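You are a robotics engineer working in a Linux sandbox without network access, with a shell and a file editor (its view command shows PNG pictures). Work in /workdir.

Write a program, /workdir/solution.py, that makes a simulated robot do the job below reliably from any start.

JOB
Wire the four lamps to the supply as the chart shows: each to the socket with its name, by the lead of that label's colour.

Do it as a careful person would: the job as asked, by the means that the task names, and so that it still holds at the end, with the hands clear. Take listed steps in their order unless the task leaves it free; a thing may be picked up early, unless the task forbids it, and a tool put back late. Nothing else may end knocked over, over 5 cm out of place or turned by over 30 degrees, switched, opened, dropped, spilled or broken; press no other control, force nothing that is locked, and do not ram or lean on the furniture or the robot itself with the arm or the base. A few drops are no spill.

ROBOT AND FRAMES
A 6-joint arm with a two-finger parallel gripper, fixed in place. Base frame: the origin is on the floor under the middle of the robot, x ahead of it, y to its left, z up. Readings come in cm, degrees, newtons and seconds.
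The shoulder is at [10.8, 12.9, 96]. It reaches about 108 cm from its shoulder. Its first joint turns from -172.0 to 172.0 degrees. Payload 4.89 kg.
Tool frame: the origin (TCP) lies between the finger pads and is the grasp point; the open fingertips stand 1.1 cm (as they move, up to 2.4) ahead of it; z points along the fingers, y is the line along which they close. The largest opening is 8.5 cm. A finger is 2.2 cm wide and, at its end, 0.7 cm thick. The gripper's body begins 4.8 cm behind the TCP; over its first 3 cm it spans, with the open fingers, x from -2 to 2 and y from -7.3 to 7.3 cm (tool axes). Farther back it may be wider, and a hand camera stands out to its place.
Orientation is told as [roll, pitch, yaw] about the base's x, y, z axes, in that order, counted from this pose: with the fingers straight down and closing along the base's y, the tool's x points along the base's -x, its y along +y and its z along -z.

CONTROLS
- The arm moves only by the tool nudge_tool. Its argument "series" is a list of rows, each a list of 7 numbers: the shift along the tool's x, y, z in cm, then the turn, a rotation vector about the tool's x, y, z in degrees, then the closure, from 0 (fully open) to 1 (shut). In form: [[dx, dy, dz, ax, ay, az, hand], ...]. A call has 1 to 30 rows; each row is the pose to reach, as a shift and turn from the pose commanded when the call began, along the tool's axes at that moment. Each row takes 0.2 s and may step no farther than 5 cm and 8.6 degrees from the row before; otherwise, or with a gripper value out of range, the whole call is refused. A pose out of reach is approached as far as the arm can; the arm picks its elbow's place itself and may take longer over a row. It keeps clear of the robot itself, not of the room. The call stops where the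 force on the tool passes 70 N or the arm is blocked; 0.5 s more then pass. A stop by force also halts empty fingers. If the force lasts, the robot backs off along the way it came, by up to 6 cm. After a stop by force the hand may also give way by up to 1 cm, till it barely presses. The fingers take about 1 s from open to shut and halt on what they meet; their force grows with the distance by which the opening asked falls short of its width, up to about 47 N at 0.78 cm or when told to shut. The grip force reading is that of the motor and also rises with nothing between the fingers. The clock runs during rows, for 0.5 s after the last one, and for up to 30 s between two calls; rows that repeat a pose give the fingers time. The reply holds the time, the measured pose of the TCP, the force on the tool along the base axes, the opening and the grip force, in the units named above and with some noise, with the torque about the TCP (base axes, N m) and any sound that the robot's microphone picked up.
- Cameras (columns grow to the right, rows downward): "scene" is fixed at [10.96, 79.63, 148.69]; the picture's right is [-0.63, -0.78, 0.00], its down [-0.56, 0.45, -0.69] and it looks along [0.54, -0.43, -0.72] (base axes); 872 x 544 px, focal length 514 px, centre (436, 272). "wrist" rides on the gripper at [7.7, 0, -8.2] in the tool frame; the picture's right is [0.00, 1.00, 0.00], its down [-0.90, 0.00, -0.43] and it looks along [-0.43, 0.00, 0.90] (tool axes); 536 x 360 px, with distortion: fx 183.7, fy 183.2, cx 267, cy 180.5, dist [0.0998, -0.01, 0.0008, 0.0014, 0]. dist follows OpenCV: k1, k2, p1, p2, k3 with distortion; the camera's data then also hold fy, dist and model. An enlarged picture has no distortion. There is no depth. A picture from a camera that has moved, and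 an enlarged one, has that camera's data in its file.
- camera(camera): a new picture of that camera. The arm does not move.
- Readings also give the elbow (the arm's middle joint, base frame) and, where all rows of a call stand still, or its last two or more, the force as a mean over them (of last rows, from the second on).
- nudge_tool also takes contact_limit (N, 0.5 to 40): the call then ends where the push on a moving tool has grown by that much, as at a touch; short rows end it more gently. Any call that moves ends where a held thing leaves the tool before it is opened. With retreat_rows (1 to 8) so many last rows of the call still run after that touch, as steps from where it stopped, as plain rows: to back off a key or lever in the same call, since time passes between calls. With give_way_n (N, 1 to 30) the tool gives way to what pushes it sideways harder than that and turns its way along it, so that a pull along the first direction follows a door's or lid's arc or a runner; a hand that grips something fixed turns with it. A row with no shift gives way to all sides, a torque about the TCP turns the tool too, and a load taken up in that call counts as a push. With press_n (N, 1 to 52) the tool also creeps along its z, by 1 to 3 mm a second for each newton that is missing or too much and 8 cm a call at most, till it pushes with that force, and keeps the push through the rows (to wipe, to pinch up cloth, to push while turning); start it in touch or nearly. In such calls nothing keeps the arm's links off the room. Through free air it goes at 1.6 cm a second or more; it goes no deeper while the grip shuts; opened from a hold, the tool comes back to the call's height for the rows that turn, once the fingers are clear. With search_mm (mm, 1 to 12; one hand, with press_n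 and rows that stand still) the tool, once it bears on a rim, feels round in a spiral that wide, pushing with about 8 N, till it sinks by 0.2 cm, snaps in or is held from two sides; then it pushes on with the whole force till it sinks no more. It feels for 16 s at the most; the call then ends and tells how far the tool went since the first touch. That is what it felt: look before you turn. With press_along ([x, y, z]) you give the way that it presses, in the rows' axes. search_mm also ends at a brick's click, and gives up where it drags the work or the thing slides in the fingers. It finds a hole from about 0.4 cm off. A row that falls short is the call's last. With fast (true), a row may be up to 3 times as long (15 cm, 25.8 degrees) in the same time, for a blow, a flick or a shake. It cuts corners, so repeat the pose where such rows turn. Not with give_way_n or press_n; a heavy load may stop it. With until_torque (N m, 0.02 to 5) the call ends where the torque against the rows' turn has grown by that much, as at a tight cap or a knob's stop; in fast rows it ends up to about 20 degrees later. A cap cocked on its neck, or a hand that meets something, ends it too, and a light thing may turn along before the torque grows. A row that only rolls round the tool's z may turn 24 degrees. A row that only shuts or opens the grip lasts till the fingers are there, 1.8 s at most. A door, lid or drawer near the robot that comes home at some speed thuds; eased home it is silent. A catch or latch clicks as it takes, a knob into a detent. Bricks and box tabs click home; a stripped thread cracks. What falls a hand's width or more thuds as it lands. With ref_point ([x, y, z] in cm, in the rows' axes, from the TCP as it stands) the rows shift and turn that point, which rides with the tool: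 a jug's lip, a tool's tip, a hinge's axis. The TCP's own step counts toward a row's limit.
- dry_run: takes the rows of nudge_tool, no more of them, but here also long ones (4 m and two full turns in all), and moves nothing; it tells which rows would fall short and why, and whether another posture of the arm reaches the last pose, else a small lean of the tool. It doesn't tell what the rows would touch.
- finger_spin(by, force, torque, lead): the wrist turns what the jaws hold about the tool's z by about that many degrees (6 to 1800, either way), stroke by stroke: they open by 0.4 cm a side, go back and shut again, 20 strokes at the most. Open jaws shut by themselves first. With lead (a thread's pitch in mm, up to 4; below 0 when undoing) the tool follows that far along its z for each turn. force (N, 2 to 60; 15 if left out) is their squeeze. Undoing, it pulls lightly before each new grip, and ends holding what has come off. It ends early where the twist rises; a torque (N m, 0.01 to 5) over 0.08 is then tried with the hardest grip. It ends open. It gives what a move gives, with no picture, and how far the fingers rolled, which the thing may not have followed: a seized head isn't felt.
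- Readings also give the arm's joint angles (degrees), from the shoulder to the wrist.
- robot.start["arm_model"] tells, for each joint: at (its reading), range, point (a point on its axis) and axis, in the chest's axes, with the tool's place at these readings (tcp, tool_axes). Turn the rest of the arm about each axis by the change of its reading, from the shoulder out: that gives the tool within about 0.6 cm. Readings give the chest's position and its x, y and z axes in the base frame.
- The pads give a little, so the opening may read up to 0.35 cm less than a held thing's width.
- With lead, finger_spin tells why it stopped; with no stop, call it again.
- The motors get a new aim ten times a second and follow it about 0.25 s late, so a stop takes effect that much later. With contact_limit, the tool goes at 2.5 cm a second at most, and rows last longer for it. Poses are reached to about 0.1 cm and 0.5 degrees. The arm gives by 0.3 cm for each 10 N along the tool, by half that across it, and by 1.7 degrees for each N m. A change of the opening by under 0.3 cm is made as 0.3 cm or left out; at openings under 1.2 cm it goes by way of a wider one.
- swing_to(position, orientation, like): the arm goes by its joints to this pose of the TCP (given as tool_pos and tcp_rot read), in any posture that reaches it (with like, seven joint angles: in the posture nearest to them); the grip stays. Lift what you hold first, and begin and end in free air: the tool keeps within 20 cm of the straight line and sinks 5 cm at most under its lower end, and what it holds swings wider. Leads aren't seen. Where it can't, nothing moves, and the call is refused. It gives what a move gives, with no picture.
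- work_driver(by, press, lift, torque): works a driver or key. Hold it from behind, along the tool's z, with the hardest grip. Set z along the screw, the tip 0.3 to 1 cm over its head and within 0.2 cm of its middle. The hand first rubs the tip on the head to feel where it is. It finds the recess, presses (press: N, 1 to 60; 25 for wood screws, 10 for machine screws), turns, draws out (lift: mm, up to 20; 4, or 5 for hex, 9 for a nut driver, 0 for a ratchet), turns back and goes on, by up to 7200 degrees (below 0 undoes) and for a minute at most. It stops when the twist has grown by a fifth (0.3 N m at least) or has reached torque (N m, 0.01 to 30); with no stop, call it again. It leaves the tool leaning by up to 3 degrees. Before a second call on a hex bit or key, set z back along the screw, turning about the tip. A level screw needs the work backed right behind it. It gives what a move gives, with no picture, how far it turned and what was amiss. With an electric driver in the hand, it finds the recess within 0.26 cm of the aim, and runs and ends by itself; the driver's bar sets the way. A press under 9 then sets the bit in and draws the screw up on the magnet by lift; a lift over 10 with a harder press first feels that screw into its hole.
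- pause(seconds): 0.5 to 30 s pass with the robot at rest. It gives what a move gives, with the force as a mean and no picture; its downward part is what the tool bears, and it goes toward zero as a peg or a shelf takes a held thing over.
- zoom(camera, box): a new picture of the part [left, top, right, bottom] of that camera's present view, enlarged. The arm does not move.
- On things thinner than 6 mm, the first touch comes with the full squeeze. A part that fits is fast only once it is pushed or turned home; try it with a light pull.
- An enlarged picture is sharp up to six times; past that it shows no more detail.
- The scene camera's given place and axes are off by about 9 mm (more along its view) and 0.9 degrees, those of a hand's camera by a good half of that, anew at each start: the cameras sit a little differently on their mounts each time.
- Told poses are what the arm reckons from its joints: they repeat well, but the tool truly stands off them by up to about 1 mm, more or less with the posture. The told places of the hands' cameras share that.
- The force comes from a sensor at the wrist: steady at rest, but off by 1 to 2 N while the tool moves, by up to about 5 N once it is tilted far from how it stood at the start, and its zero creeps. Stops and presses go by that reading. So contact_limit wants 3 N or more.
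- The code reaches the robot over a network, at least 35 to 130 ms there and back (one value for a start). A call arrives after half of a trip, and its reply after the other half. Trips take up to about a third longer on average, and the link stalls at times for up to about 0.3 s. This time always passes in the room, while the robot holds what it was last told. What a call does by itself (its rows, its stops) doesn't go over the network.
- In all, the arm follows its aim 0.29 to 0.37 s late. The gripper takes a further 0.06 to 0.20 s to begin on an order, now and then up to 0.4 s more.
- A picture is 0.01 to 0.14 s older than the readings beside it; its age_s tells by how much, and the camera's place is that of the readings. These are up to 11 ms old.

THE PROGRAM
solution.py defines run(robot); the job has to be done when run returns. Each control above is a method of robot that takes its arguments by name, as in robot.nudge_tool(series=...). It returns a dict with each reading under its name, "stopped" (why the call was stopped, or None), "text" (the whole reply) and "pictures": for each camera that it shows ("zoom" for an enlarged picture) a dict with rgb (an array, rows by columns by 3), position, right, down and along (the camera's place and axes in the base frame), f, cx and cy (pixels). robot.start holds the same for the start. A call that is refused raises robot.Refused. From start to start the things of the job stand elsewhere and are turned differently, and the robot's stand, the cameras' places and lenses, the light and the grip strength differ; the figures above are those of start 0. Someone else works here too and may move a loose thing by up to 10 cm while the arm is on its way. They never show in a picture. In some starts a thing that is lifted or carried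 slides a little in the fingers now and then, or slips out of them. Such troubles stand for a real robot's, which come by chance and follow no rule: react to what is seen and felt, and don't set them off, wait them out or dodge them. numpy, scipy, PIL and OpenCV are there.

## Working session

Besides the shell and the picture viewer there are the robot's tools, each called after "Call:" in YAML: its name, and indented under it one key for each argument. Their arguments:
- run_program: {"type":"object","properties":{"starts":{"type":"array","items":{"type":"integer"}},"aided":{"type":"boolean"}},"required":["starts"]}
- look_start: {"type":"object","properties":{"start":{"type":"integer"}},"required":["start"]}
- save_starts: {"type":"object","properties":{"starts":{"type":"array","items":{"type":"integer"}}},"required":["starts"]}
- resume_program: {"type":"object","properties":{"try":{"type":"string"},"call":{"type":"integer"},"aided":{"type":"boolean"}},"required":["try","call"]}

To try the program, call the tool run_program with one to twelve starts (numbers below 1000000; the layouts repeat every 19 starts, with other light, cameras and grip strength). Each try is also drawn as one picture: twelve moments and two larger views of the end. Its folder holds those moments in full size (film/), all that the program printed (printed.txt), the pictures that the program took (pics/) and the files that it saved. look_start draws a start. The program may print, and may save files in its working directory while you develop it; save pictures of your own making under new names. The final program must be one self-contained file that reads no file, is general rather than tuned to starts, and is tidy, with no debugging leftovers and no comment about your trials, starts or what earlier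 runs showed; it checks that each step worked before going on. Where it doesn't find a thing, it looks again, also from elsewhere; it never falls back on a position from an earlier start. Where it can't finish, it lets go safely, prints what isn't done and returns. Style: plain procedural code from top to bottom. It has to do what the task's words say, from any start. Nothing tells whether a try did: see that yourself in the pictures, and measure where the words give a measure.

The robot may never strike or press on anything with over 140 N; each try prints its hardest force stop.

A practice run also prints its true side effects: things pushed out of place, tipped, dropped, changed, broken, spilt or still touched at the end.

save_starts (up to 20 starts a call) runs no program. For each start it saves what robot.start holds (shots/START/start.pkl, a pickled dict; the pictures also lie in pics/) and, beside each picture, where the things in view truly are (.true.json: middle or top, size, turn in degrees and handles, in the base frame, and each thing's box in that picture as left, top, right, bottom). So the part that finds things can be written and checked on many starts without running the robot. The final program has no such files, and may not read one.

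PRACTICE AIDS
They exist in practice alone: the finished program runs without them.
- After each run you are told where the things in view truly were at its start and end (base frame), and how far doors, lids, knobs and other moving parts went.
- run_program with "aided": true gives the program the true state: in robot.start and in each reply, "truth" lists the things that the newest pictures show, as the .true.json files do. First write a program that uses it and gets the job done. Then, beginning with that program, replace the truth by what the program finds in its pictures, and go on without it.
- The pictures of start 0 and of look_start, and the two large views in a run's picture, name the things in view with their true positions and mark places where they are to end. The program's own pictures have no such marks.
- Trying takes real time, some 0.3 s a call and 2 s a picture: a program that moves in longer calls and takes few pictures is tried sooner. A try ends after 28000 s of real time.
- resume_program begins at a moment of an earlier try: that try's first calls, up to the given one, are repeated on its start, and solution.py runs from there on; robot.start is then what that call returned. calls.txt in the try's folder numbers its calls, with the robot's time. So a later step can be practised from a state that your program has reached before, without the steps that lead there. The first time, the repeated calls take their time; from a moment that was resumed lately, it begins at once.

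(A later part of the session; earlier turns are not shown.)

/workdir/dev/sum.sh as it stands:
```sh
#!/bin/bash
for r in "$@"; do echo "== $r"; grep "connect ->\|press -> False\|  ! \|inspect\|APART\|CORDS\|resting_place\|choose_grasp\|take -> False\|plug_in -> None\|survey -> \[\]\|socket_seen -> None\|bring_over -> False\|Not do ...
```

```bash
cd /workdir && cat src/d_arm.py src/e_find.py
```

```text
# ---------------------------------------------------------------- where the arm can go

def arm_plane(at, axes):
    """For tool poses: the line from the shoulder to the wrist, and the arm's level ways ahead and to its side."""
    wrist = at - HAND_LENGTH * axes[..., 2] - world["shoulder"]
    lean = np.arcsin(np.minimum(WRIST_SIDE / np.linalg.norm(wrist[..., :2], axis=-1), 1))
    bearing = azimuth(wrist) - np.degrees(lean)
    return wrist, heading(bearing), heading(bearing + 90)


def posture(at, axes):
    """For tool poses: the line from the shoulder to the forearm's end, the last joint's angle,
    and the line from the shoulder to the bend between forearm and wrist."""
    x, z = axes[..., 0], axes[..., 2]
    wrist, _, side = arm_plane(at, axes)
    out = unit(np.cross(z, side))
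    roll = np.degrees(np.arctan2(np.sum(np.cross(x, out) * z, -1), -np.sum(out * x, -1)))
    return wrist - WRIST_DROP * out - WRIST_SIDE * side, roll, wrist - WRIST_DROP * out


def shortfall(at, axes, spare=0.0):
    """The level shift that brings tool poses within the arm's span and clear of its own stand and upper arm."""
    arm, ahead = posture(at, axes)[0], arm_plane(at, axes)[1]
    distance, height = np.sum(arm * ahead, -1), arm[..., 2]
    least = np.maximum(np.sqrt(np.maximum(FOREARM ** 2 - (UPPER_ARM - height) ** 2, 0)) - 7.4, 16.3) + spare
    most = np.sqrt(np.maximum((SPAN - spare) ** 2 - height ** 2, 0))
    return ahead * (np.clip(distance, least, most) - distance)[..., None]


def reachable(at, axes, spare=0.0):
    wrist_bend = angle_between(axes[..., 2], arm_plane(at, axes)[2])
    return (~shortfall(at, axes, spare).any(-1) & (np.abs(posture(at, axes)[1]) < 166)
            & (wrist_bend > 25) & (wrist_bend < 145) & (axes[..., 2, 2] < -0.3))


def first_reachable(poses, spare=0.0):
    return next((pose for pose in poses if reachable(*pose, spare)), None)


def within_reach(at, axes, spare=-0.3):
    for _ in range(5):
        at = at + np.clip(shortfall(at, axes, spare), -4, 4)
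    return at


def hand_balls(opening):
    """The hand as balls in the tool frame: x, y, z and radius. The first twelve are the fingertips."""
    gap, tip = opening / 2, TIP - 0.03 * max(opening - 2, 0) ** 2
    balls = [[x, side * (gap + y), tip, 0] for side in (-1, 1) for x in (-PAD, 0, PAD) for y in (0, 0.7)]
    for back, out, half in ((0.8, 0.7, PAD), (1.6, 0.9, PAD), (2.4, 1.5, PAD), (3.7, 2.0, 1.4), (5.2, 3.2, 1.9)):
        balls += [[x, side * (gap + y), tip - back, 0.1] for side in (-1, 1) for x in (-half, half) for y in (0, out)]
    balls += [[x, y, z, 1.3] for x in (-1, 1) for y, z in ((-5.4, -5.2), (5.4, -5.2), (-4.5, -7.5), (4.5, -7.5))]
    balls += [[0, 0, -6.5, 2.4], [0, 0, -10.5, 4.3], [0, 0, -14, 4.3], [0, 0, -18, 4.6], [0, 0, -HAND_LENGTH, 7.5]]
    balls += [[-4.6, y, z, 1.4] for y in (-1.3, 1.3) for z in (-10.3, -12.3)]
    balls += [[*EYE, 2.0], [5.2, 0, -10, 1.8]]
    return np.array(balls)


def solids():
    """What stands on the bench, as boxes: a strip, and the box's middle and half size in its axes."""
    boxes = []
    for name, strip in world["strips"].items():
        for half, front, back, height in STRIPS[name]["parts"]:
            boxes.append((strip, [0, (front + back) / 2, height / 2 - STRIPS[name]["height"]],
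                          [half, (back - front) / 2, height / 2]))
    for name, colour in world["seated"]:
        strip = world["strips"][name]
        u, v = place_in_row(name, strip, colour), STRIPS[name]["reach"]
        boxes += [(strip, [u, v, BODY[2]], BODY), (strip, [u, v, 3.4], [0.4, 0.4, 0.9])]
    return boxes


def outside(local, half):
    """How far points, told from the middle of a box, are outside it."""
    out = np.abs(local) - half
    return np.linalg.norm(np.maximum(out, 0), axis=-1) + np.minimum(out.max(-1), 0)


def room_at(points):
    """How far points are from the strips, the seated plugs and the place of the chart behind the lamps."""
    local = {id(strip): (points - strip["middle"]) @ turned(UP * strip["yaw"]) for strip in world["strips"].values()}
    u, v, height = np.moveaxis(local[id(world["strips"]["lamp"])] + UP * STRIPS["lamp"]["height"], -1, 0)
    room = np.maximum.reduce([np.abs(u) - 33, (14 + 0.25 * height - v) * 0.97, height - 28])
    for strip, middle, half in solids():
        room = np.minimum(room, outside(local[id(strip)] - middle, half))
    return room


def room_from_cords(points):
    """The same, also from the space in which the cords of seated plugs arch."""
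    if not world["seated"]:
        return room_at(points)
    return np.minimum(room_at(points), outside(in_board(points) - [0, 8, 0], [17, 12, 24]))


def clearances(at, axes, opening, load=(), room=room_at):
    """For tool poses: the hand's least distance from what stands on the bench, and from the bench."""
    balls = np.vstack([hand_balls(opening), *load])
    points = np.concatenate([at[..., None, :] + balls[:, :3] @ np.swapaxes(axes, -1, -2),
                             world["shoulder"] + np.stack(posture(at, axes)[::2], -2)], -2)
    radii = np.r_[balls[:, 3], 7, 7]
    return (room(points) - radii).min(-1), (points[..., 2] - radii).min(-1) - world["bench"]


def straight(start, end, count=40):
    """Poses along a straight line, within reach, the last joint turning the way that its range allows."""
    k = np.linspace(0, 1, count)[:, None]
    at = start[0] + k * (end[0] - start[0])
    if turn_between(start[1], end[1]) < 10:
        axes = turned(k * Rotation.from_matrix(end[1] @ start[1].T).as_rotvec(degrees=True)) @ start[1]
    else:
        swing = unit(np.cross(start[1][:, 2], end[1][:, 2])) * angle_between(start[1][:, 2], end[1][:, 2])
        axes = turned(k * swing) @ start[1]
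        roll = posture(*start)[1] * (1 - k[:, 0]) + posture(*end)[1] * k[:, 0]
        axes = axes @ turned(np.outer(roll - posture(within_reach(at, axes), axes)[1], UP))
    detour = within_reach(at, axes) - at
    return at + detour - (1 - k) * detour[0] - k * detour[-1], axes


def raised(pose, z):
    """That pose at least that high, shifted along the arm if it would be out of reach."""
    return within_reach(np.r_[pose[0][:2], max(z, pose[0][2])], pose[1]), pose[1]


def upright(pose):
    """That pose with the fingers swung to point straight down."""
    z = pose[1][:, 2]
    return pose[0], turned(unit(np.cross(z, -UP)) * angle_between(z, -UP)) @ pose[1]


# ---------------------------------------------------------------- moving and looking

def tool():
    """The tool's pose, in the frame of the hand camera's told places."""
    reply = world["reply"]
    axes = Rotation.from_euler("xyz", reply["tcp_rot"], degrees=True).as_matrix() @ np.diag([-1.0, 1.0, -1.0])
    return np.array(reply["tool_pos"]) + world["offset"], axes


def send(robot, rows, **options):
    closure = float(np.clip(1 - world["opening"] / STROKE, 0, 1))
    world["reply"] = robot.nudge_tool(series=[[*map(float, row), closure] for row in rows], **options)
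    world["heard"] += str(world["reply"].get("heard", ""))
    world["popped"] |= "pop" in world["heard"]
    return world["reply"]


def force():
    return np.array(world["reply"].get("mean force", world["reply"]["contact_force"]), float)


def set_jaws(robot, opening):
    world["opening"] = opening
    return send(robot, [np.zeros(6)])["grip_width"]


def step(robot, shift, holds=2):
    """Shift the commanded pose by a little, in base axes, and let it settle."""
    return send(robot, [np.r_[shift @ tool()[1], 0, 0, 0]] * (1 + holds))


def follow(robot, poses, pace=4.6, holds=1, **options):
    """Go straight from pose to pose, at most pace cm a row. False if the hand is stopped or falls short."""
    legs = [straight(a, b) for a, b in zip([tool()] + poses, poses)]
    at, axes = (np.concatenate(part) for part in zip(*legs))
    effort = np.maximum(np.linalg.norm(np.diff(at, axis=0), axis=1) / pace, turn_between(axes[1:], axes[:-1]) / 8)
    effort = np.r_[0, np.cumsum(effort + 1e-6)]
    marks = np.linspace(0, effort[-1], int(effort[-1]) + 2)[1:]
    at = np.column_stack([np.interp(marks, effort, part) for part in at.T])
    axes = Slerp(effort, Rotation.from_matrix(axes))(marks).as_matrix()
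    for first in range(0, len(at), 26):
        here, frame = tool() if first == 0 else (at[first - 1], axes[first - 1])
        rows = np.column_stack([(at[first:first + 26] - here) @ frame,
                                Rotation.from_matrix(frame.T @ axes[first:first + 26]).as_rotvec(degrees=True)])
        last = first + len(rows) - 1
        if send(robot, list(rows) + [rows[-1]] * (holds * (last == len(at) - 1)), **options)["stopped"]:
            return False
        if np.linalg.norm(tool()[0] - at[last]) > 1.2 or turn_between(tool()[1], axes[last]) > 5:
            return False
    return True


def way_over(goal, height, load=(), via=()):
    """Poses that rise, cross at least that high over the bench, clear of all that stands there, and come down.
    The empty hand also keeps over the cords."""
    room = room_at if load else room_from_cords
    for z in world["bench"] + np.arange(height, 42, 2.0):
        poses = [raised(pose, z) for pose in (tool(), *via, goal)]
        at, axes = (np.concatenate(part) for part in zip(*[straight(a, b, 20) for a, b in zip(poses, poses[1:])]))
        if np.min(clearances(at, axes, max(world["opening"], 2), load, room)) > 1.0:
            break
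    return poses + [goal]


def travel(robot, goal):
    """Take the empty hand to that pose. If it doesn't get there, set it upright and go by way of the board's middle."""
    if follow(robot, way_over(goal, 17)):
        return True
    follow(robot, [raised(upright(tool()), world["bench"] + 30)], contact_limit=12)
    return follow(robot, way_over(goal, 30, via=[(on_board(0, 0, 30), tool_axes(facing_robot(), 0))]), contact_limit=12)


def enlarged(robot, camera, box):
    return view_of(robot.zoom(camera=camera, box=[float(edge) for edge in box])["pictures"]["zoom"])


def look(robot, points, mounted=True):
    """A picture by the hand camera, enlarged so that it just holds the points."""
    at, axes = compose(tool(), (EYE, EYE_AXES))
    lens = remounted({**world["lens"], "at": at, "axes": axes}, world["mount"])
    pixels, size = project(lens, points).reshape(-1, 2), np.array(lens["rgb"].shape[1::-1])
    extent = size * np.clip(np.max((np.ptp(pixels, axis=0) + 2) / size), 1 / 6, 0.9)
    corner = np.clip((pixels.min(0) + pixels.max(0) - extent) / 2, 0, size - extent)
    view = enlarged(robot, "wrist", [*corner, *(corner + extent)])
    view["tool"] = compose((view["at"], view["axes"]), inverse((EYE, EYE_AXES)))
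    world["offset"] = view["tool"][0] - world["reply"]["tool_pos"]
    return remounted(view, world["mount"]) if mounted else view


def camera_at(place, head, slant):
    axes = tool_axes(head, slant)
    return place - axes @ EYE, axes


def looking_at(target, distance, head, slant):
    return camera_at(target - distance * tool_axes(head, slant) @ EYE_AXES[:, 2], head, slant)


def viewpoint(target, outward_by, sideways_by):
    """A tool pose from which the camera sees the target, offset from it as seen from the robot, or None."""
    out = unit((target - world["shoulder"]) * [1, 1, 0])
    for ahead, height in product(outward_by - np.arange(0, 40, 3.0), (27, 32, 37)):
        place = target + ahead * out + sideways_by * np.cross(UP, out) + height * UP
        pose = camera_at(place, azimuth(-out), np.clip(15 + np.degrees(np.arctan2(ahead, height)), -35, 25))
        if reachable(*pose, 0.5) and clearances(*pose, STROKE, (), room_from_cords)[0] > 1.5:
            return pose
    return None


# ---------------------------------------------------------------- finding the strips and the plugs

def adopt_strips(strips):
    supply = strips["supply"]
    origin = strip_point(supply, 0.0, STRIPS["supply"]["reach"], -STRIPS["supply"]["height"])
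    world.update(strips=strips, board=turned(UP * supply["yaw"]), origin=origin, bench=origin[2])


def on_board(u, v, height=0.0):
    """A point told from the bench under the middle of the supply's sockets."""
    return world["origin"] + np.stack(np.broadcast_arrays(u, v, height), -1) @ world["board"].T


def in_board(points):
    return (points - world["origin"]) @ world["board"]


def facing_robot():
    return world["strips"]["supply"]["yaw"] - 90


def all_labels():
    return np.vstack([label_corners(name, strip, colour) for name, strip in world["strips"].items() for colour in HUES])


def rough_strips(robot):
    """Guesses at the strips, from parts of the scene picture and then from the hand camera's sweep."""
    size = np.array(robot.start["pictures"]["scene"]["rgb"].shape[1::-1])
    for x, y in [(0.5, 0.5), (0.5, 0.65), (0.5, 0.35), *product((0.3, 0.7), (0.25, 0.5, 0.75))]:
        yield find_strips(enlarged(robot, "scene", [*size * [x - 0.25, y - 0.25], *size * [x + 0.25, y + 0.25]]))
    height = robot.start["tool_pos"][2] + 8
    for bearing in (30, 0, 60, -30, -60):
        place = np.r_[world["shoulder"][:2], height] + 55 * heading(bearing)
        follow(robot, [raised(tool(), height), (place, tool_axes(bearing + 180, 10))])
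        yield find_strips(look(robot, tool()[0] + 15 * CORNERS * [1, 1, 0] - 25 * UP))


def find_board(robot):
    """Find both strips, look at them from several sides, and fit them and the camera's mount."""
    for strips in rough_strips(robot):
        if strips is None:
            continue
        adopt_strips(strips)
        above = first_reachable((looking_at(on_board(0, 11, 3), 34, facing_robot(), slant)
                                 for slant in range(20, -30, -10)), 1.0)
        if above is None:
            continue
        above = raised(above, robot.start["tool_pos"][2])
        follow(robot, [raised(tool(), above[0][2]), above])
        strips = find_strips(look(robot, on_board(np.array([-24, 24]), np.array([-9, 16]), 4)))
        if strips is None:
            continue
        adopt_strips(strips)
        views, labels = [], all_labels()
        for turn, slant, distance in ((0, 25, 30), (75, 0, 27), (0, -12, 27), (-75, 0, 27), (0, 38, 25)):
            pose = first_reachable(looking_at(on_board(0, 5, 4), distance, facing_robot() + turn, slant - less)
                                   for less in range(0, 32, 4))
            if pose and follow(robot, [pose], holds=3):
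                views.append(look(robot, labels + 0.2 * (labels - labels.mean(0)), False))
        if len(views) > 3 and calibrate(views) < 0.5:
            adopt_strips(world["strips"])
            return True
        world["mount"] = np.zeros(6)
    return False


def survey(robot, colour, attempt):
    """Look over the bench. Gives the places of that colour's loose plugs, and notes what lies about."""
    u, v = np.meshgrid(np.arange(-60, 60, 0.125), np.arange(-18, 30, 0.125))
    grid = on_board(u, v, BODY[1])
    over = (0, -20, 20)[attempt % 3]
    pose = first_reachable((camera_at(on_board(over, -2 - back, 45), facing_robot(), 5 - back)
                            for back in range(0, 30, 3)), 0.5)
    if not (pose and travel(robot, pose)):
        return []
    wanted, coloured = np.zeros(u.shape, np.uint8), np.zeros(u.shape, np.uint8)
    for left, right in ((-60, over), (over, 60)):
        view = look(robot, on_board(np.array([left - 2, right + 2] * 2), np.array([-16, -16, 22, 22])))
        pixels, half = project(view, grid).astype(np.float32), (u >= left) & (u < right)
        for chart, mask in ((wanted, loose_mask(view, colour)), (coloured, layer(view, "any") > 0.25)):
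            chart[half] = cv2.remap(mask.astype(np.float32), pixels, None, cv2.INTER_LINEAR)[half] > 0.5
    bodies = broad_parts(wanted, coloured, 8, 1.15 if attempt < 3 else 0.85)
    world["lying"] = grid[::4, ::4][(cv2.dilate(coloured & ~wanted | bodies, disc(3)) > 0)[::4, ::4]]
    spots = [middle for middle, hull in patches(bodies, 1.2 * 64) if cv2.contourArea(hull.astype(np.float32)) < 24 * 64]
    places = [on_board(u[0, 0] + x / 8, v[0, 0] + y / 8, BODY[1]) for x, y in spots]
    return sorted(places, key=lambda place: np.linalg.norm((in_board(place) - [0, -6, 0]) * [1, 1.3, 0]))


def study(robot, colour, near):
    """Look at a plug from three sides. Gives its pose or None, and the spots beside it that other plugs take up."""
    poses = [viewpoint(near, ahead, aside) for ahead, aside in ((4, -16), (-18, 0), (4, 16))]
    poses = [pose for pose in poses if pose is not None]
    if poses and np.linalg.norm(poses[-1][0] - tool()[0]) < np.linalg.norm(poses[0][0] - tool()[0]):
        poses.reverse()
    views = [look(robot, near + CORNERS * [4.5, 4.5, 2] + UP) for pose in poses if travel(robot, pose)]
    plug = plug_in(views, colour, near)
    return plug, plug and neighbours(views, plug)
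```

```bash
cd /workdir && cat src/c_plugs.py
```

```text
# ---------------------------------------------------------------- plugs in pictures

def plug_parts():
    """Body, nose and sleeve in the plug's axes: the corners of each, and the radius that rounds it."""
    ring = heading(np.arange(0, 360, 30))
    return {"body": (CORNERS * (BODY - ROUND[0]), ROUND[0]),
            "nose": (CORNERS * (NOSE + UP * 0.1 - ROUND[1]) + UP * (BODY[2] + NOSE[2] - 0.1), ROUND[1]),
            "sleeve": (np.vstack([ring * SLEEVE[1] - UP * BODY[2],
                                  ring * SLEEVE[2] - UP * (BODY[2] + SLEEVE[0])]), 0.0)}


def depth_inside(hull, pixels):
    return np.array([cv2.pointPolygonTest(hull, (float(x), float(y)), True) for x, y in pixels])


def plug_outline(view, plug):
    """Points on the visible outline of each part, in the plug's axes, with the outline's direction."""
    eye = (view["at"] - plug[0]) @ plug[1]
    scale = view["f"][0] / np.linalg.norm(eye)
    outline, hulls = {}, {}
    for part, (corners, radius) in plug_parts().items():
        ring = corners[cv2.convexHull(project(view, placed(plug, corners)).astype(np.float32),
                                      returnPoints=False)[:, 0]]
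        points, tangents, rim = [np.zeros((0, 3))], [np.zeros((0, 3))], []
        for a, b in zip(ring, np.roll(ring, -1, 0)):
            out = unit(np.cross(b - a, a - eye))
            out *= radius * np.sign(out @ (a - corners.mean(0)))
            count = int(np.linalg.norm(np.cross(b - a, unit(a - eye))) / 0.22)
            points.append(a + out + np.outer((np.arange(count) + 1) / (count + 1), b - a))
            tangents.append(np.tile(unit(b - a), (count, 1)))
            rim += [a + out, b + out]
        points, tangents = np.vstack(points), np.vstack(tangents)
        bare = (points[:, 2] > BODY[2] + 0.1) | (part != "nose")
        outline[part] = points[bare], tangents[bare], corners.mean(0)
        hulls[part] = cv2.convexHull(project(view, placed(plug, np.array(rim))).astype(np.float32))
    nearest = "nose" if eye[2] > BODY[2] else "sleeve" if eye[2] < -BODY[2] else "body"
    for part, (points, tangents, middle) in outline.items():
        cover = nearest if part in ("body", nearest) else "body"
        if cover != part and len(points):
            shown = depth_inside(hulls[cover], project(view, placed(plug, points))) < -0.1 * scale
            outline[part] = points[shown], tangents[shown], middle
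    return outline, scale


def plug_marks(view, colour, plug, reach):
    """Per part: the picture's scale, outline points, their normals, the pixels where the picture shows them,
    and which it shows."""
    outline, scale = plug_outline(view, plug)
    steps = {"body": (("chroma", colour), -1, 1.5), "nose": ("light", 0, 2.0), "sleeve": ("light", 1, 2.0)}
    marks = []
    for part, (local, tangents, middle) in outline.items():
        if len(local):
            name, sign, least = steps[part]
            pixels, normals = outward(view, placed(plug, local), tangents @ plug[1].T, placed(plug, middle))
            span = max(reach * scale, 1.5)
            if part == "body" and reach > 0.1:
                name, least = colour, 0.02
            offset, steep = find_edges(view, name, pixels, normals, span, sign, 0.09 * scale)
            marks.append((part, scale, local, normals, pixels + normals * offset[:, None], steep > least))
    return marks


def fit_plug(views, colour, plug, slack=(2, 2, 2, 40, 40, 40), reaches=(0.3, 0.2, 0.1, 0.06)):
    """Refine a plug's pose on the pictures' edges; slack is how far it may well lie off along and about the base
    axes, and each camera may stand a little off too. Also gives the share of its outline that they bear out."""
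    slack = np.r_[slack, [0.06] * 2 * len(views)]

    def moved(x):
        return plug[0] + x[:3], turned(x[3:6]) @ plug[1]

    def swayed(x):
        shifts = x[6:].reshape(-1, 2)
        return [{**view, "at": view["at"] + view["axes"][:, :2] @ shift} for view, shift in zip(views, shifts)]

    def gaps(x, marks):
        pose, cameras = moved(x), swayed(x)
        return [np.sum((project(cameras[k], placed(pose, local)) - pixels) * normals, -1) / scale
                for k, _, scale, local, normals, pixels, _ in marks]

    def misses(x, marks, blur):
        off = np.concatenate([gap[mark[-1]] for gap, mark in zip(gaps(x, marks), marks)]) / blur
        return np.r_[0.7 * off / (1 + off ** 2) ** 0.35, x / slack]

    def marks_at(x, reach):
        return [(k, *mark) for k, view in enumerate(swayed(x)) for mark in plug_marks(view, colour, moved(x), reach)]

    x = np.zeros(len(slack))
    for reach in reaches:
        x = least_squares(misses, x, args=(marks_at(x, reach), 0.3 * reach), max_nfev=8,
                          x_scale=np.r_[1, 1, 1, 30, 30, 30, np.ones(2 * len(views))]).x
    marks, borne = marks_at(x, 0.08), {part: [] for part in plug_parts()}
    for gap, (_, part, scale, *_, seen) in zip(gaps(x, marks), marks):
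        borne[part] += list(seen & (np.abs(gap) < max(0.035, 1 / scale)))
    return moved(x), {part: np.sum(hits) / max(len(hits), 3) for part, hits in borne.items()}


def disc(diameter):
    size = max(int(diameter / 2 + 0.5), 1) * 2 + 1
    return cv2.getStructuringElement(cv2.MORPH_ELLIPSE, (size, size))


def loose_mask(view, colour):
    """The pixels of that colour, without its labels, the lamps and its seated plugs."""
    mask = (layer(view, colour) > 0.2).astype(np.uint8)
    strips, known = world["strips"], []
    for name, strip in strips.items():
        size = np.r_[np.add(STRIPS[name]["label"], 0.5) / 2, 0.1]
        known.append(strip_point(strip, *(CORNERS * size + [place_in_row(name, strip, colour), 0, 0]).T))
        if (name, colour) in world["seated"]:
            known.append(socket_of(name, colour) + (CORNERS * (BODY + 0.25) + UP * BODY[2]) @ world["board"].T)
    if colour in ("red", "yellow"):
        ring = heading(np.arange(0, 360, 20))
        dome = np.vstack([ring * 3.3 - UP * 1.5, ring * 3.3 + UP * 0.6, ring * 2.4 + UP * 1.9])
        known += [socket_of("lamp", other) + LAMP_BEHIND * world["board"][:, 1] + dome for other in HUES]
    for points in known:
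        if ((points - view["at"]) @ view["axes"][:, 2]).min() > 2:
            cv2.fillConvexPoly(mask, cv2.convexHull(project(view, points).round().astype(np.int32)), 0)
    return mask


def broad_parts(mask, others, scale, breadth):
    """The parts of a mask that are too broad for a cord; other cords may lie across them."""
    mask = mask | (cv2.morphologyEx(mask, cv2.MORPH_CLOSE, disc(0.6 * scale)) & others)
    core = cv2.morphologyEx(mask, cv2.MORPH_OPEN, disc(breadth * scale))
    return cv2.dilate(core, disc(0.4 * scale)) & mask


def body_patches(view, colour, scale):
    """Patches that may be a plug's body, and the halves of those that are large enough for two plugs."""
    mask = broad_parts(loose_mask(view, colour), layer(view, "any") > 0.2, scale, 0.85)
    found, (y, x) = patches(mask, 1.2 * scale ** 2), np.indices(mask.shape)
    for middle, hull in list(found):
        patch = mask & cv2.fillConvexPoly(np.zeros_like(mask), hull.astype(np.int32), 1)
        if patch.sum() > 7 * scale ** 2:
            longest = np.linalg.eigh(np.cov(x[patch > 0], y[patch > 0]))[1][:, 1]
            along = (x - middle[0]) * longest[0] + (y - middle[1]) * longest[1]
            found += patches(patch & (np.abs(along) > 1.5), 2 * scale ** 2)
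    return found


def plug_guesses(views, hulls, middle):
    """The likeliest turns of a plug whose body shows those outlines."""
    k = np.arange(500) + 0.5
    height = 1 - k / 250
    noses = heading(137.508 * k) * np.sqrt(1 - height ** 2)[:, None] + np.outer(height, UP)
    level = unit(np.cross(UP, noses))
    rolls = np.radians(np.arange(0, 180, 15))[:, None, None]
    widths = (level * np.cos(rolls) + np.cross(noses, level) * np.sin(rolls)).reshape(-1, 3)
    noses = np.tile(noses, (len(rolls), 1))
    axes = np.stack([widths, np.cross(noses, widths), noses], -1)
    ways, cost = heading(np.arange(0, 180, 15))[:, :2], np.zeros(len(axes))
    for view, hull in zip(views, hulls):
        lens = ways @ (project(view, middle + 0.1 * np.eye(3)) - project(view, middle)).T / 0.1
        scale = np.linalg.norm(lens, axis=1)
        spans = np.abs(lens @ axes) @ (BODY - ROUND[0]) / scale + ROUND[0]
        cost += np.abs(spans - np.ptp(hull @ ways.T, axis=0) / 2 / scale).mean(1)
        light = layer(view, "light")
        dark = np.clip(2.5 - 4 * light / np.median(light), 0, 1) * (layer(view, "any") < 0.25)
        for end in (1, -1):
            points = middle + np.multiply.outer(end * np.array([1.55, 1.8, 2.05]), noses)
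            cost += 0.06 * end * sample(dark, project(view, points)).mean(0)
    guesses = []
    for i in np.argsort(cost)[:400]:
        if all(axes[i][:, 2] @ other[:, 2] < 0.9 or abs(axes[i][:, 0] @ other[:, 0]) < 0.85 for other in guesses):
            guesses.append(axes[i])
    return guesses[:3]


def likeness(borne):
    return (2 * borne["body"] + borne["nose"] + borne["sleeve"]) / 4


def plug_in(views, colour, near):
    """The pose of the plug that two or more of the pictures show near that place, or None."""
    scales = [scale_at(view, near) for view in views]
    spots, meets = [body_patches(view, colour, scale) for view, scale in zip(views, scales)], []
    for i, j in combinations(range(len(views)), 2):
        for (first, _), (second, _) in product(spots[i], spots[j]):
            ways, eyes = np.vstack([rays(views[i], first), rays(views[j], second)]), [views[i]["at"], views[j]["at"]]
            ends = eyes + ways * np.linalg.lstsq(ways.T * [1, -1], eyes[1] - eyes[0])[0][:, None]
            miss, middle = np.linalg.norm(ends[0] - ends[1]), ends.mean(0)
            seen = [(view, hull) for view, scale, found in zip(views, scales, spots) for pixel, hull in found
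                    if np.linalg.norm(pixel - project(view, middle)) < 0.5 * scale]
            if len(seen) > 1 and -0.3 < middle[2] - world["bench"] < 14:
                meets.append((np.linalg.norm(middle - near) + 4 * miss - 2 * len(seen), middle, seen))
    tested, best, most = [], None, 0.42
    for _, middle, seen in sorted(meets, key=lambda meet: meet[0]):
        if most < 0.65 and len(tested) < 5 and all(np.linalg.norm(middle - other) > 0.3 for other in tested):
            tested.append(middle)
            shown, hulls = zip(*seen)
            for axes in plug_guesses(shown, hulls, middle):
                plug, borne = fit_plug(shown, colour, (middle, axes))
                if likeness(borne) > most:
                    best, most = plug, likeness(borne)
    return best


def level_axes(plug):
    """The level ways along a lying plug and across it, as rows."""
    return heading(azimuth(plug[1][:, 2]) + np.array([0, 90]))


def neighbours(views, plug):
    """The spots beside a plug, told along and across it, at which all the pictures show another plug's body."""
    spots = np.array(list(product(np.arange(-3, 3.1, 0.5), (-2.4, -1.9, -1.4, 1.4, 1.9, 2.4))))
    for view in views:
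        loose = np.maximum.reduce([loose_mask(view, colour) for colour in HUES])
        bodies = broad_parts(loose, 0, scale_at(view, plug[0]), 1.15).astype(float)
        spots = spots[sample(bodies, project(view, plug[0] + spots @ level_axes(plug))) > 0.5]
    return spots


def blocking(spots):
    """Those of the spots beside a plug that lie where the fingers have to go."""
    return spots[(np.abs(spots[:, 1]) > 1.5) & (spots[:, 0] > -2.2) & (spots[:, 0] < 1.2)]


def held_edges(held, colour):
    """The edges of a held plug that the glossy pads leave clear. For each: points in the plug's axes,
    the way out of the plug, the radius that rounds it, and the map and the step in it that show it."""
    eye = (EYE - held[0]) @ held[1]
    k = int(abs(eye[1]) > abs(eye[0]))
    top, side, chroma = np.sign(eye[k]) * np.eye(3)[k], np.eye(3)[1 - k], ("chroma", colour)
    body, nose, behind = BODY - ROUND[0], NOSE - ROUND[1], eye[2] < -BODY[2]
    across = np.outer([-1, -0.33, 0.33, 1], side)
    tip, end = BODY[2] + 2 * NOSE[2], BODY[2] + SLEEVE[0]
    shoulders = np.outer([-1, -0.85, 0.85, 1], side) * (BODY[1 - k] - 0.2) - UP * body[2]
    root = (top * SLEEVE[1] - UP * BODY[2], 0) if behind else (top * body[k] - UP * body[2], ROUND[0])
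    edges = {"tip": (0.7 * nose[1 - k] * across + top * nose[k] + UP * (tip - ROUND[1]), UP, ROUND[1], "white", 0),
             "front": (0.7 * nose[1 - k] * across + top * body[k] + UP * body[2], UP, ROUND[0], "white", 1),
             "rear": (shoulders + top * body[k] * (-1 if behind else 1), -UP, ROUND[0], chroma, -1),
             "root": (0.08 * across + root[0], -UP, root[1], chroma, -1),
             "end": (0.05 * across + top * (CORD_RADIUS if eye[2] < -end else SLEEVE[2]) - UP * end, -UP, 0, chroma, 1)}
    for out in (side, -side):
        ahead, back = np.array([0.55, 0.4, 0.25]), np.array([0.3, 0.5, 0.7])
        edges["nose", out.sum()] = (out * nose[1 - k] + top * nose[k] + np.outer(tip - ahead, UP), out, ROUND[1],
                                    "white", 0)
        edges["sleeve", out.sum()] = (np.outer(SLEEVE[1] + back * (SLEEVE[2] - SLEEVE[1]), out)
                                      - np.outer(BODY[2] + back, UP), out, 0, "light", 1)
    return edges


def held_marks(view, colour, held, names, reach):
    """For those edges: their points, and the lines in the picture on which the points should fall."""
    plug, marks = compose(view["tool"], held), {}
    scale = view["f"][0] / np.linalg.norm(plug[0] - view["at"])
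    for name, (local, out, radius, shown_by, sign) in held_edges(held, colour).items():
        if name in names:
            pixels = project(view, placed(plug, local))
            normals = unit(project(view, placed(plug, local + 0.01 * out)) - pixels)
            offset, steep = find_edges(view, shown_by, pixels + normals * radius * scale, normals, reach * scale, sign,
                                       0.05 * scale)
            seen = steep > max(1.2, 0.4 * steep.max())
            marks[name] = local[seen], normals[seen] / scale, (pixels + normals * offset[:, None])[seen]
    return marks


def slid_poses(view, colour, held):
    """The likeliest poses of a held plug that may have slid far and pitched between the pads."""
    ray = unit((held[0] - EYE) * [1, 0, 1])
    x = np.array(list(product(np.arange(-1.1, 1.11, 0.04), np.arange(-0.9, 0.91, 0.1), np.arange(-32, 33, 2.0))))
    at = held[0] + np.outer(x[:, 0], np.cross([0, 1, 0], ray)) + np.outer(x[:, 1], ray)
    axes = turned(np.outer(x[:, 2], [0, 1, 0])) @ held[1]
    score, edges = -0.3 * np.linalg.norm(x / [1, 1, 30], axis=1), held_edges(held, colour)
    steps = {"front": (colour, 0.3), "root": (colour, 0.3), "rear": (colour, 0.3), "end": (colour, -0.3),
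             "tip": ("white", 25)}
    for name, (shown_by, full) in steps.items():
        local, out, radius = edges[name][:3]
        inner, outer = (sample(layer(view, shown_by), project(view, placed(view["tool"], at[:, None] + (
            local + (radius + side) * out) @ np.swapaxes(axes, 1, 2)))) for side in (-0.08, 0.08))
        fall = (inner - outer) / full
        score += np.clip(np.abs(fall) if name == "tip" else fall, 0, 1).mean(1)
    best = []
    for i in np.argsort(-score)[:500]:
        if all(np.linalg.norm((x[i] - x[j]) / [0.15, 0.5, 8]) > 1 for j in best):
            best.append(i)
    return [(at[i], axes[i]) for i in best[:3]]


def fit_held(view, colour, held):
    """Refine a held plug's pose; also gives how many of its five cross edges bear that out."""
    crossing, every = ("front", "root", "end", "tip", "rear"), list(held_edges(held, colour))
    top = np.cross(held[1][:, 2], [0, 1, 0])

    def moved(x):
        return held[0] + x[:3], turned([0, x[3], 0]) @ turned(top * x[4]) @ held[1]

    def gaps(x, marks):
        plug = compose(view["tool"], moved(x))
        return {name: np.sum((project(view, placed(plug, local)) - pixels) * normals, -1)
                for name, (local, normals, pixels) in marks.items()}

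    def misses(x, marks, blur):
        off = np.concatenate([gap / (blur + 0.04 * (name not in crossing)) for name, gap in gaps(x, marks).items()])
        return np.r_[0.5 * off / (1 + off ** 2) ** 0.35, x / [0.2, 0.1, 0.2, 5, 1.5]]

    x = np.zeros(5)
    for reach in (0.2, 0.12, 0.06):
        marks = held_marks(view, colour, moved(x), every, reach)
        x = least_squares(misses, x, args=(marks, 0.2 * reach), x_scale=[1, 1, 1, 30, 30], max_nfev=12).x
    off = gaps(x, held_marks(view, colour, moved(x), crossing, 0.06))
    return moved(x), sum(np.sum(np.sort(np.exp(-(gap / 0.03) ** 2))[-2:]) / 2 for gap in off.values())


def pose_in_hand(view, colour, held):
    """Where the picture shows the held plug in the tool's frame, and how many of its cross edges bear that out."""
    fits = [fit_held(view, colour, held)]
    if fits[0][1] < 4.6:
        fits += [fit_held(view, colour, guess) for guess in slid_poses(view, colour, held)]
    return max(fits, key=lambda fit: fit[1] - 0.5 * np.hypot(np.linalg.norm(fit[0][0] - held[0]),
                                                             turn_between(fit[0][1], held[1]) / 25))
```

```bash
cd /workdir && ls runs | tail -30; dev/sum.sh 036_start104 036_start105 036_start106 036_start107 036_start108 036_start109 036_start110 2>&1 | cut -c1-220 | head -150; cat dev/hooks.py | head -150
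```

```text
027_start15
027_start16
027_start17
027_start18
028_start16
029_start42
029_start43
029_start44
029_start45
029_start48
029_start54
030_start100
030_start101
030_start102
030_start103
031_start17
032_start102
033_start15
034_start10
035_start12
036_start104
036_start105
036_start106
036_start107
036_start108
036_start109
036_start110
036_start111
037_start111
038_start111
== 036_start104
[ 20] fit False cost 0.0 w 1.8 a 10.0 [ 26] rest [-37.5 -5. 0.72] head -75 [ 37] fit True cost 0.0 w 1.8 a 60.0 [ 68] = lamp red True 
[ 77] fit False cost 0.0 w 1.8 a 10.0 [ 83] rest [21. -9. 0.72] head 0 [ 94] fit True cost 0.0 w 1.8 a 60.0 [ 125] = lamp green True 
[ 134] fit False cost 0.0 w 1.8 a 10.0 [ 140] rest [-22.5 -9. 0.73] head -30 [ 151] fit True cost 1.6 w 1.8 a 48.0 [ 174] press -> False 1.00 [ 187] press -> False 1.01 [ 212] = supply red True 
[ 221] fit True cost 1.3 w 1.8 a 54.0 [ 253] = supply green True 
[ 262] fit True cost 0.0 w 1.8 a 60.0 [ 295] = supply yellow True 
[ 304] fit True cost 0.5 w 1.8 a 54.0 [ 326] press -> False 1.31 [ 334] cords_at -> CORDS ['red'] [ 346] cords_at -> CORDS ['red'] [ 358] cords_at -> CORDS ['red'] [ 370] cords_at -> CORDS ['red'] [ 385] ! row 4: LIMIT N
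[ 398] fit True cost 0.0 w 1.8 a 60.0 [ 430] = supply blue True 
[ 439] fit True cost 0.5 w 1.8 a 54.0 [ 471] ! row 4: LIMIT None F [-1.3, 3.4, -2.0] w 3.2 at [14.21 -2.42 11.69] [ 472] ! row 1: LIMIT None F [-0.5, 2.1, -1.6] w 3.17 at [14.28 -2.71 11.78] [ 475] = lamp blue True 
[ 484] inspect -> open [] 
== 036_start105
[ 22] fit False cost 0.0 w 1.8 a 10.0 [ 28] rest [-21. -5. 0.71] head 15 [ 39] fit True cost 0.0 w 1.8 a 60.0 [ 70] ! row 4: LIMIT None F [0.5, 0.2, -0.1] w 3.17 at [ 3.86 9.22 28.48] [ 71] = lamp red True 
[ 80] fit False cost 0.0 w 1.8 a 10.0 [ 86] rest [21. -7. 0.71] head -15 [ 88] ! row 5: LIMIT None F [0.3, -0.4, -0.4] w 1.79 at [21.04 -6.58 2.82] [ 97] fit True cost 0.0 w 1.8 a 60.0 [ 132] = lamp green True 
[ 141] fit True cost 0.9 w 1.8 a 54.0 [ 173] = supply red True 
[ 182] fit True cost 0.2 w 1.8 a 60.0 [ 217] = supply green True 
[ 239] draw_out -> APART [37.3 10.59 0.66] 5 [ 245] fit True cost 0.5 w 1.8 a 54.0 [ 279] = supply yellow True 
[ 288] fit True cost 0.5 w 1.8 a 54.0 [ 321] ! row 4: LIMIT None F [5.9, 0.6, -0.2] w 3.2 at [-14.61 -3.85 11.81] [ 322] ! row 1: LIMIT None F [6.8, 0.8, 0.0] w 3.2 at [-14.65 -4.21 11.81] [ 325] = lamp yellow True 
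[ 353] draw_out -> APART [-33.24 15.58 0.66] 15 [ 359] fit False cost 0.0 w 1.8 a 10.0 [ 365] rest [-39. 3. 0.72] head -75 [ 383] draw_out -> APART [-35.42 1.11 1.07] 13 [ 389] fit True cost 0.8 w 1.4 a 60.0 [ 405] cords
[ 489] fit True cost 1.2 w 1.8 a 54.0 [ 525] ! row 6: LIMIT None F [0.0, -0.3, -1.5] w 3.17 at [ 15.93 -10.73 30.05] [ 526] = lamp blue True 
[ 535] inspect -> open [] 
== 036_start106
[ 22] fit False cost 0.0 w 1.8 a 10.0 [ 28] rest [-27. -5. 0.71] head -30 [ 37] fit True cost 0.0 w 1.8 a 60.0 [ 72] = lamp red True 
[ 81] fit True cost 0.0 w 1.8 a 60.0 [ 114] = lamp green True 
[ 123] fit True cost 2.5 w 1.8 a 54.0 [ 155] ! row 5: LIMIT None F [-0.1, -0.8, 0.3] w 3.15 at [ -8.93 -10.59 27.1 ] [ 156] = supply red True 
[ 165] fit True cost 2.5 w 1.8 a 54.0 [ 196] ! row 5: LIMIT None F [0.2, -0.2, -0.1] w 3.15 at [ 9.03 -10.67 28.43] [ 197] = supply green True 
[ 206] fit False cost 0.0 w 1.8 a 10.0 [ 212] rest [33. -9. 0.72] head 15 [ 223] fit True cost 0.0 w 1.8 a 60.0 [ 255] = supply yellow True 
[ 264] fit False cost 0.0 w 1.8 a 10.0 [ 270] rest [28.5 -1. 0.72] head 60 [ 281] fit True cost 0.0 w 1.8 a 60.0 [ 314] = lamp yellow True 
[ 323] fit True cost 1.7 w 1.8 a 54.0 [ 354] ! row 6: LIMIT None F [0.5, 0.1, -0.8] w 3.15 at [ 3.03 -10.47 30.01] [ 355] = supply blue True 
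[ 364] fit True cost 1.7 w 1.8 a 54.0 [ 398] ! row 6: LIMIT None F [0.1, -0.4, 0.5] w 3.15 at [ 16.14 -10.91 28.3 ] [ 399] = lamp blue True 
[ 408] inspect -> open [] 
== 036_start107
[ 22] fit False cost 0.0 w 1.8 a 10.0 [ 28] rest [-30. -7. 0.72] head -60 [ 39] fit True cost 0.0 w 1.8 a 60.0 [ 69] = lamp red True 
[ 78] fit True cost 1.2 w 1.8 a 60.0 [ 112] = lamp green True 
[ 121] fit False cost 0.0 w 1.8 a 10.0 [ 127] rest [-28.5 -1. 0.72] head -45 [ 138] fit True cost 0.5 w 1.8 a 54.0 [ 170] = supply red True 
[ 179] fit True cost 2.5 w 1.8 a 54.0 [ 216] = supply green True 
[ 225] fit False cost 0.0 w 1.8 a 10.0 [ 231] rest [19.5 -9. 0.73] head -45 [ 242] fit True cost 0.0 w 1.8 a 60.0 [ 278] = supply yellow True 
[ 287] fit True cost 0.5 w 1.8 a 54.0 [ 321] ! row 4: LIMIT None F [-0.3, 2.4, 1.0] w 3.19 at [-14.58 -4.54 11.77] [ 322] ! row 1: LIMIT None F [-0.1, 2.3, 0.7] w 3.19 at [-14.74 -5.07 11.95] [ 325] = lamp yellow True 
[ 334] fit False cost 0.0 w 1.8 a 10.0 [ 340] rest [-19.5 -9. 0.72] head 30 [ 351] fit True cost 0.0 w 1.8 a 60.0 [ 383] = supply blue True 
[ 392] fit True cost 0.5 w 1.8 a 54.0 [ 427] = lamp blue True 
[ 436] inspect -> open [] 
== 036_start108
[ 22] fit False cost 0.0 w 1.8 a 10.0 [ 28] rest [-39. -9. 0.72] head -60 [ 39] fit True cost 0.0 w 1.8 a 60.0 [ 71] ! row 6: LIMIT None F [-0.2, -0.3, 0.1] w 3.17 at [ 4.07 8.63 29.75] [ 72] = lamp red True 
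[ 81] fit False cost 0.0 w 1.8 a 10.0 [ 87] rest [25.5 -9. 0.71] head 30 [ 98] fit True cost 1.0 w 1.8 a 48.0 [ 129] ! row 5: LIMIT None F [-1.2, -0.8, -1.0] w 3.17 at [-3.96 8.11 26.37] [ 130] = lamp green True 
[ 139] fit False cost 0.0 w 1.8 a 10.0 [ 145] rest [-24. -3. 0.71] head -30 [ 156] fit True cost 0.5 w 1.8 a 54.0 [ 188] ! row 6: LIMIT None F [-0.4, 0.1, -0.3] w 3.17 at [ -8.92 -10.69 29.97] [ 189] = supply red True 
[ 198] fit False cost 0.0 w 1.8 a 10.0 [ 204] rest [24. -7. 0.7] head 30 [ 215] fit True cost 1.7 w 1.8 a 48.0 [ 251] ! row 6: LIMIT None F [-0.4, 0.0, -0.4] w 3.17 at [ 8.99 -11.27 27.57] [ 252] = supply green True 
[ 261] fit False cost 0.0 w 1.8 a 10.0 [ 267] rest [27. -9. 0.72] head 30 [ 278] fit True cost 0.0 w 1.8 a 60.0 [ 311] = supply yellow True 
[ 320] fit True cost 1.2 w 1.8 a 54.0 [ 355] ! row 5: LIMIT None F [-0.4, -0.5, 0.0] w 3.17 at [-15.83 -10.7 28.34] [ 356] = lamp yellow True 
[ 365] fit True cost 0.0 w 1.8 a 60.0 [ 398] ! row 6: LIMIT None F [-0.3, -0.2, -0.6] w 3.17 at [ 2.91 -10.84 29.98] [ 399] = supply blue True 
[ 408] fit True cost 0.5 w 1.8 a 54.0 [ 445] ! row 4: LIMIT None F [-2.6, -2.4, -1.1] w 3.17 at [14.45 -3.81 11.94] [ 446] ! row 1: LIMIT None F [-2.7, -2.1, -1.5] w 3.17 at [14.57 -4.26 11.92] [ 449] = lamp blue True 
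[ 458] inspect -> open [] 
== 036_start109
[ 22] fit False cost 0.0 w 1.8 a 10.0 [ 28] rest [-34.5 -9. 0.72] head -30 [ 39] fit True cost 0.0 w 1.8 a 60.0 [ 70] = lamp red True 
[ 79] fit False cost 0.0 w 1.8 a 10.0 [ 85] rest [24. -9. 0.7] head 15 [ 96] fit True cost 0.0 w 1.8 a 60.0 [ 130] = lamp green True 
[ 139] fit False cost 0.0 w 1.8 a 10.0 [ 145] rest [-25.5 -5. 0.87] head -30 [ 156] fit True cost 0.0 w 1.8 a 60.0 [ 187] = supply red True 
[ 196] fit False cost 0.0 w 1.8 a 10.0 [ 202] rest [28.5 1. 0.74] head 45 [ 213] fit True cost 0.5 w 1.8 a 54.0 [ 244] = supply green True 
[ 253] fit False cost 0.0 w 1.8 a 10.0 [ 259] rest [22.5 -9. 0.73] head 15 [ 270] fit True cost 0.0 w 1.8 a 60.0 [ 302] = supply yellow True 
[ 311] fit False cost 0.0 w 1.8 a 10.0 [ 317] rest [27. -7. 0.95] head 45 [ 328] fit True cost 0.0 w 1.8 a 60.0 [ 362] = lamp yellow True 
[ 371] fit True cost 0.0 w 1.8 a 60.0 [ 403] = supply blue True 
[ 412] fit True cost 1.3 w 1.8 a 54.0 [ 445] ! row 6: LIMIT None F [-0.6, -1.2, 0.9] w 3.16 at [ 16.21 -10.72 29.77] [ 446] = lamp blue True 
[ 455] inspect -> open [] 
== 036_start110
[ 22] fit True cost 0.5 w 1.8 a 54.0 [ 53] = lamp red True 
[ 62] fit True cost 3.0 w 1.8 a 54.0 [ 95] = lamp green True 
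[ 104] fit True cost 0.5 w 1.8 a 54.0 [ 135] = supply red True 
[ 144] fit False cost 0.0 w 1.8 a 10.0 [ 150] rest [25.5 -5. 0.73] head 30 [ 161] fit True cost 1.0 w 1.8 a 48.0 [ 192] = supply green True 
[ 201] fit False cost 0.0 w 1.8 a 10.0 [ 207] rest [28.5 -9. 0.7] head 15 [ 218] fit True cost 0.0 w 1.8 a 60.0 [ 250] = supply yellow True 
[ 259] fit False cost 0.0 w 1.8 a 10.0 [ 265] rest [28.5 1. 0.72] head 60 [ 276] fit True cost 0.0 w 1.8 a 60.0 [ 309] = lamp yellow True 
[ 318] fit False cost 0.0 w 1.8 a 10.0 [ 324] rest [-30. -5. 0.72] head -15 [ 335] fit True cost 0.0 w 1.8 a 60.0 [ 367] = supply blue True 
[ 376] fit True cost 0.0 w 1.8 a 60.0 [ 411] = lamp blue True 
[ 420] inspect -> open [] 


# ================= development only =================
import pickle as _pk, time as _tm
np.set_printoptions(precision=2, suppress=True, linewidth=200)
_D = {'calls': 0, 'n': 0, 'depth': 0, 'truth': None}
class _Proxy:
    def __init__(s, r): s._r = r; s.start = r.start; s.Refused = r.Refused
    def __getattr__(s, k):
        f = getattr(s._r, k)
        def g(**kw):
            r = f(**kw); _D['calls'] += 1
            if r.get('truth') is not None: _D['truth'] = r['truth']
            if r.get('stopped') or r.get('heard'): _say('  !', k, r.get('stopped'), r.get('heard'), 'F', r.get('contact_force'), 'w', r.get('grip_width'), 'at', _uv(np.array(r['tool_pos'])) if 'origin' in world else '')
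            return r
        return g
_let_go = let_go
def let_go(robot, opening):
    _let_go(robot, opening)
    robot.zoom(camera='scene', box=_box(robot))
def _box(robot):
    if 'scene' not in robot.start['pictures']: return [200., 100., 700., 412.]
    c = project(view_of(robot.start['pictures']['scene']), on_board(0, 4, 10)); c = np.clip(c, [200, 125], [671, 418])
    return [float(x) for x in (c[0] - 200, c[1] - 125, c[0] + 200, c[1] + 125)]
def _say(*a): print(f"[{_D['calls']:4d} {world.get('reply', {}).get('t', 0):6.1f}]", *a)
def _uv(p): return ((p - world['origin']) @ world['board']).round(2)
def _plug(p):
    n = p[1][:, 2] @ world['board']
    return f"{_uv(p[0])} head {(azimuth(n) + 270) % 360 - 180:.0f} down {-np.degrees(np.arcsin(n[2])):.0f} roll {np.degrees(np.arctan2(abs(p[1][2, 0]), abs(p[1][2, 1]))):.0f}"
def _held(h):
    n = h[1][:, 2]; a = np.degrees(np.arctan2(n[2], n[0]))
    gap = BODY[2] - max((np.array([s * PAD, 0, TIP]) - h[0]) @ n for s in (1, -1))
    return f"{h[0].round(3)} a {a:.1f} yaw {np.degrees(np.arcsin(n[1])):.1f} gap {gap:.2f}"
def _strip(a):
    if isinstance(a, dict) and 'rgb' in a: return {k: v for k, v in a.items() if k not in ('rgb', 'maps')}
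    if isinstance(a, (list, tuple)): return type(a)(_strip(b) for b in a)
    return None if isinstance(a, _Proxy) else a
def _state(): return {k: (_strip(v) if k != 'reply' else {a: b for a, b in v.items() if a != 'pictures'}) for k, v in world.items()}
def _wrap(name, after=None, save=False, before=None):
    f = globals()[name]
    def g(*a):
        if before: _say(name, before(*a))
        blob = _pk.dumps((_strip(a), _state())) if save else None
        t = _tm.process_time(); r = f(*a); t = _tm.process_time() - t
        if save:
            with open(f"d{_D['calls']:04d}_{name}.pkl", 'wb') as o: o.write(blob)
        if after: _say(name, '->', after(r, *a), f'({t:.1f}s)' if t > 1 else '')
        return r
    globals()[name] = g
_enlarged = enlarged
def enlarged(robot, camera, box):
    v = _enlarged(robot, camera, box); v['id'] = _D['calls']; return v
def _truth(colour, p):
    T = [t for t in (_D['truth'] or []) if t['name'] == colour + ' plug']
    if not T: return ''
    t = min(T, key=lambda t: np.linalg.norm(t['centre'] - p[0]))
    return f" | err {(p[0] - t['centre']) @ world['board']} tilt {t.get('tilt')}"
_fit = fit_plug
def fit_plug(views, colour, plug, *a, **k):
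    r = _fit(views, colour, plug, *a, **k)
    _D['fit'] = r[1]
    if len(views) == 1:
        _say('    fit', views[0].get('id'), 'moved', (r[0][0] - plug[0]) @ world['board'], f"{turn_between(r[0][1], plug[1]):.1f}deg", np.array(list(r[1].values())), _truth(colour, r[0]))
        with open(f"d{_D['calls']:04d}_fit.pkl", 'wb') as o: _pk.dump((_strip((views, colour, plug, a, k, r)), _state()), o)
    return r
_step = step
def step(robot, shift, holds=2):
    r = _step(robot, shift, holds)
    _say('      step', shift @ world['board'], 'at', _uv(tool()[0]), 'F', force() @ world['board'], r['grip_width']); return r
_wrap('calibrate', lambda r, *a: f"{r:.2f} {world['mount']} {[(s['middle'], round(s['yaw'], 2)) for s in world['strips'].values()]}", True)
_wrap('survey', lambda r, *a: [_uv(p)[:2].round(1).tolist() for p in r])
_wrap('plug_in', lambda r, v, c, n: r and _plug(r) + _truth(c, r), True)
_wrap('draw_out', lambda r, _, p, t: f"APART {r if r is None else _uv(r)} {len(t)}")
_wrap('choose_grasp', lambda r, *a: r and f"fit {r['fit']} cost {r['cost']:.1f} w {r['width']} open {r['opening']:.1f} held {_held(r['held'])}", True)
_wrap('take', lambda r, *a: f"{r} width {world['reply']['grip_width']}")
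_wrap('pose_in_hand', lambda r, v, c, h: f"{_held(r[0])} borne {r[1]:.1f} est tilt {angle_between(compose(v['tool'], r[0])[1][:, 2], -UP):.1f}" + _truth(c, compose(v['tool'], r[0])), True)
_wrap('resting_place', lambda r, c, g, *a: r and _plug(compose(r, g['held'])), True)
_wrap('socket_seen', lambda r, v, n, c: None if r is None else (r - socket_of(n, c)) @ world['board'], True)
_wrap('take_aim', lambda r, _, n, c, g, *a: _held(g['held']) + f" tip {(placed(g['held'], PLUG_TIP)).round(3)}")
_wrap('cords_at', lambda r, v, n, c: f"CORDS {r}" if r else '-')
_wrap('sweep', lambda r, *a: f"SWEPT at {_uv(tool()[0])}")
_wrap('bring_over', lambda r, *a: f"{r} at {_uv(tool()[0])}")
_follow = follow
def follow(robot, poses, *a, **k):
    r = _follow(robot, poses, *a, **k)
    if not r and 'origin' in world and not world['reply'].get('stopped'): _say('  ! fell short', _uv(tool()[0]), 'for', _uv(poses[-1][0]), f"{turn_between(tool()[1], poses[-1][1]):.1f}", world['reply']['joint angles'])
    return r
_wrap('come_clear', lambda r, *a: f"at {_uv(tool()[0])}")
_wrap('inspect', lambda r, *a: f"open {open_sockets()}", True)
_wrap('line_up', lambda r, _, p, h, n: f"err {(placed(compose(tool(), h), 2.3 * UP) - placed(p, 2.3 * UP)) @ world['board']} {turn_between(compose(tool(), h)[1], p[1]):.1f}")
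_wrap('press', lambda r, *a: f"{r[0]} {r[1]:.2f}")
_wrap('connect', lambda r, _, n, c: f"======= {n} {c} {(n, c) in world['seated']}", True, lambda _, n, c: f"======= {n} {c}")
_run = run
def run(robot):
    _run(_Proxy(robot))
    print('\n' * 2990 + 'END open: ' + str(open_sockets() if 'strips' in world else None))
```

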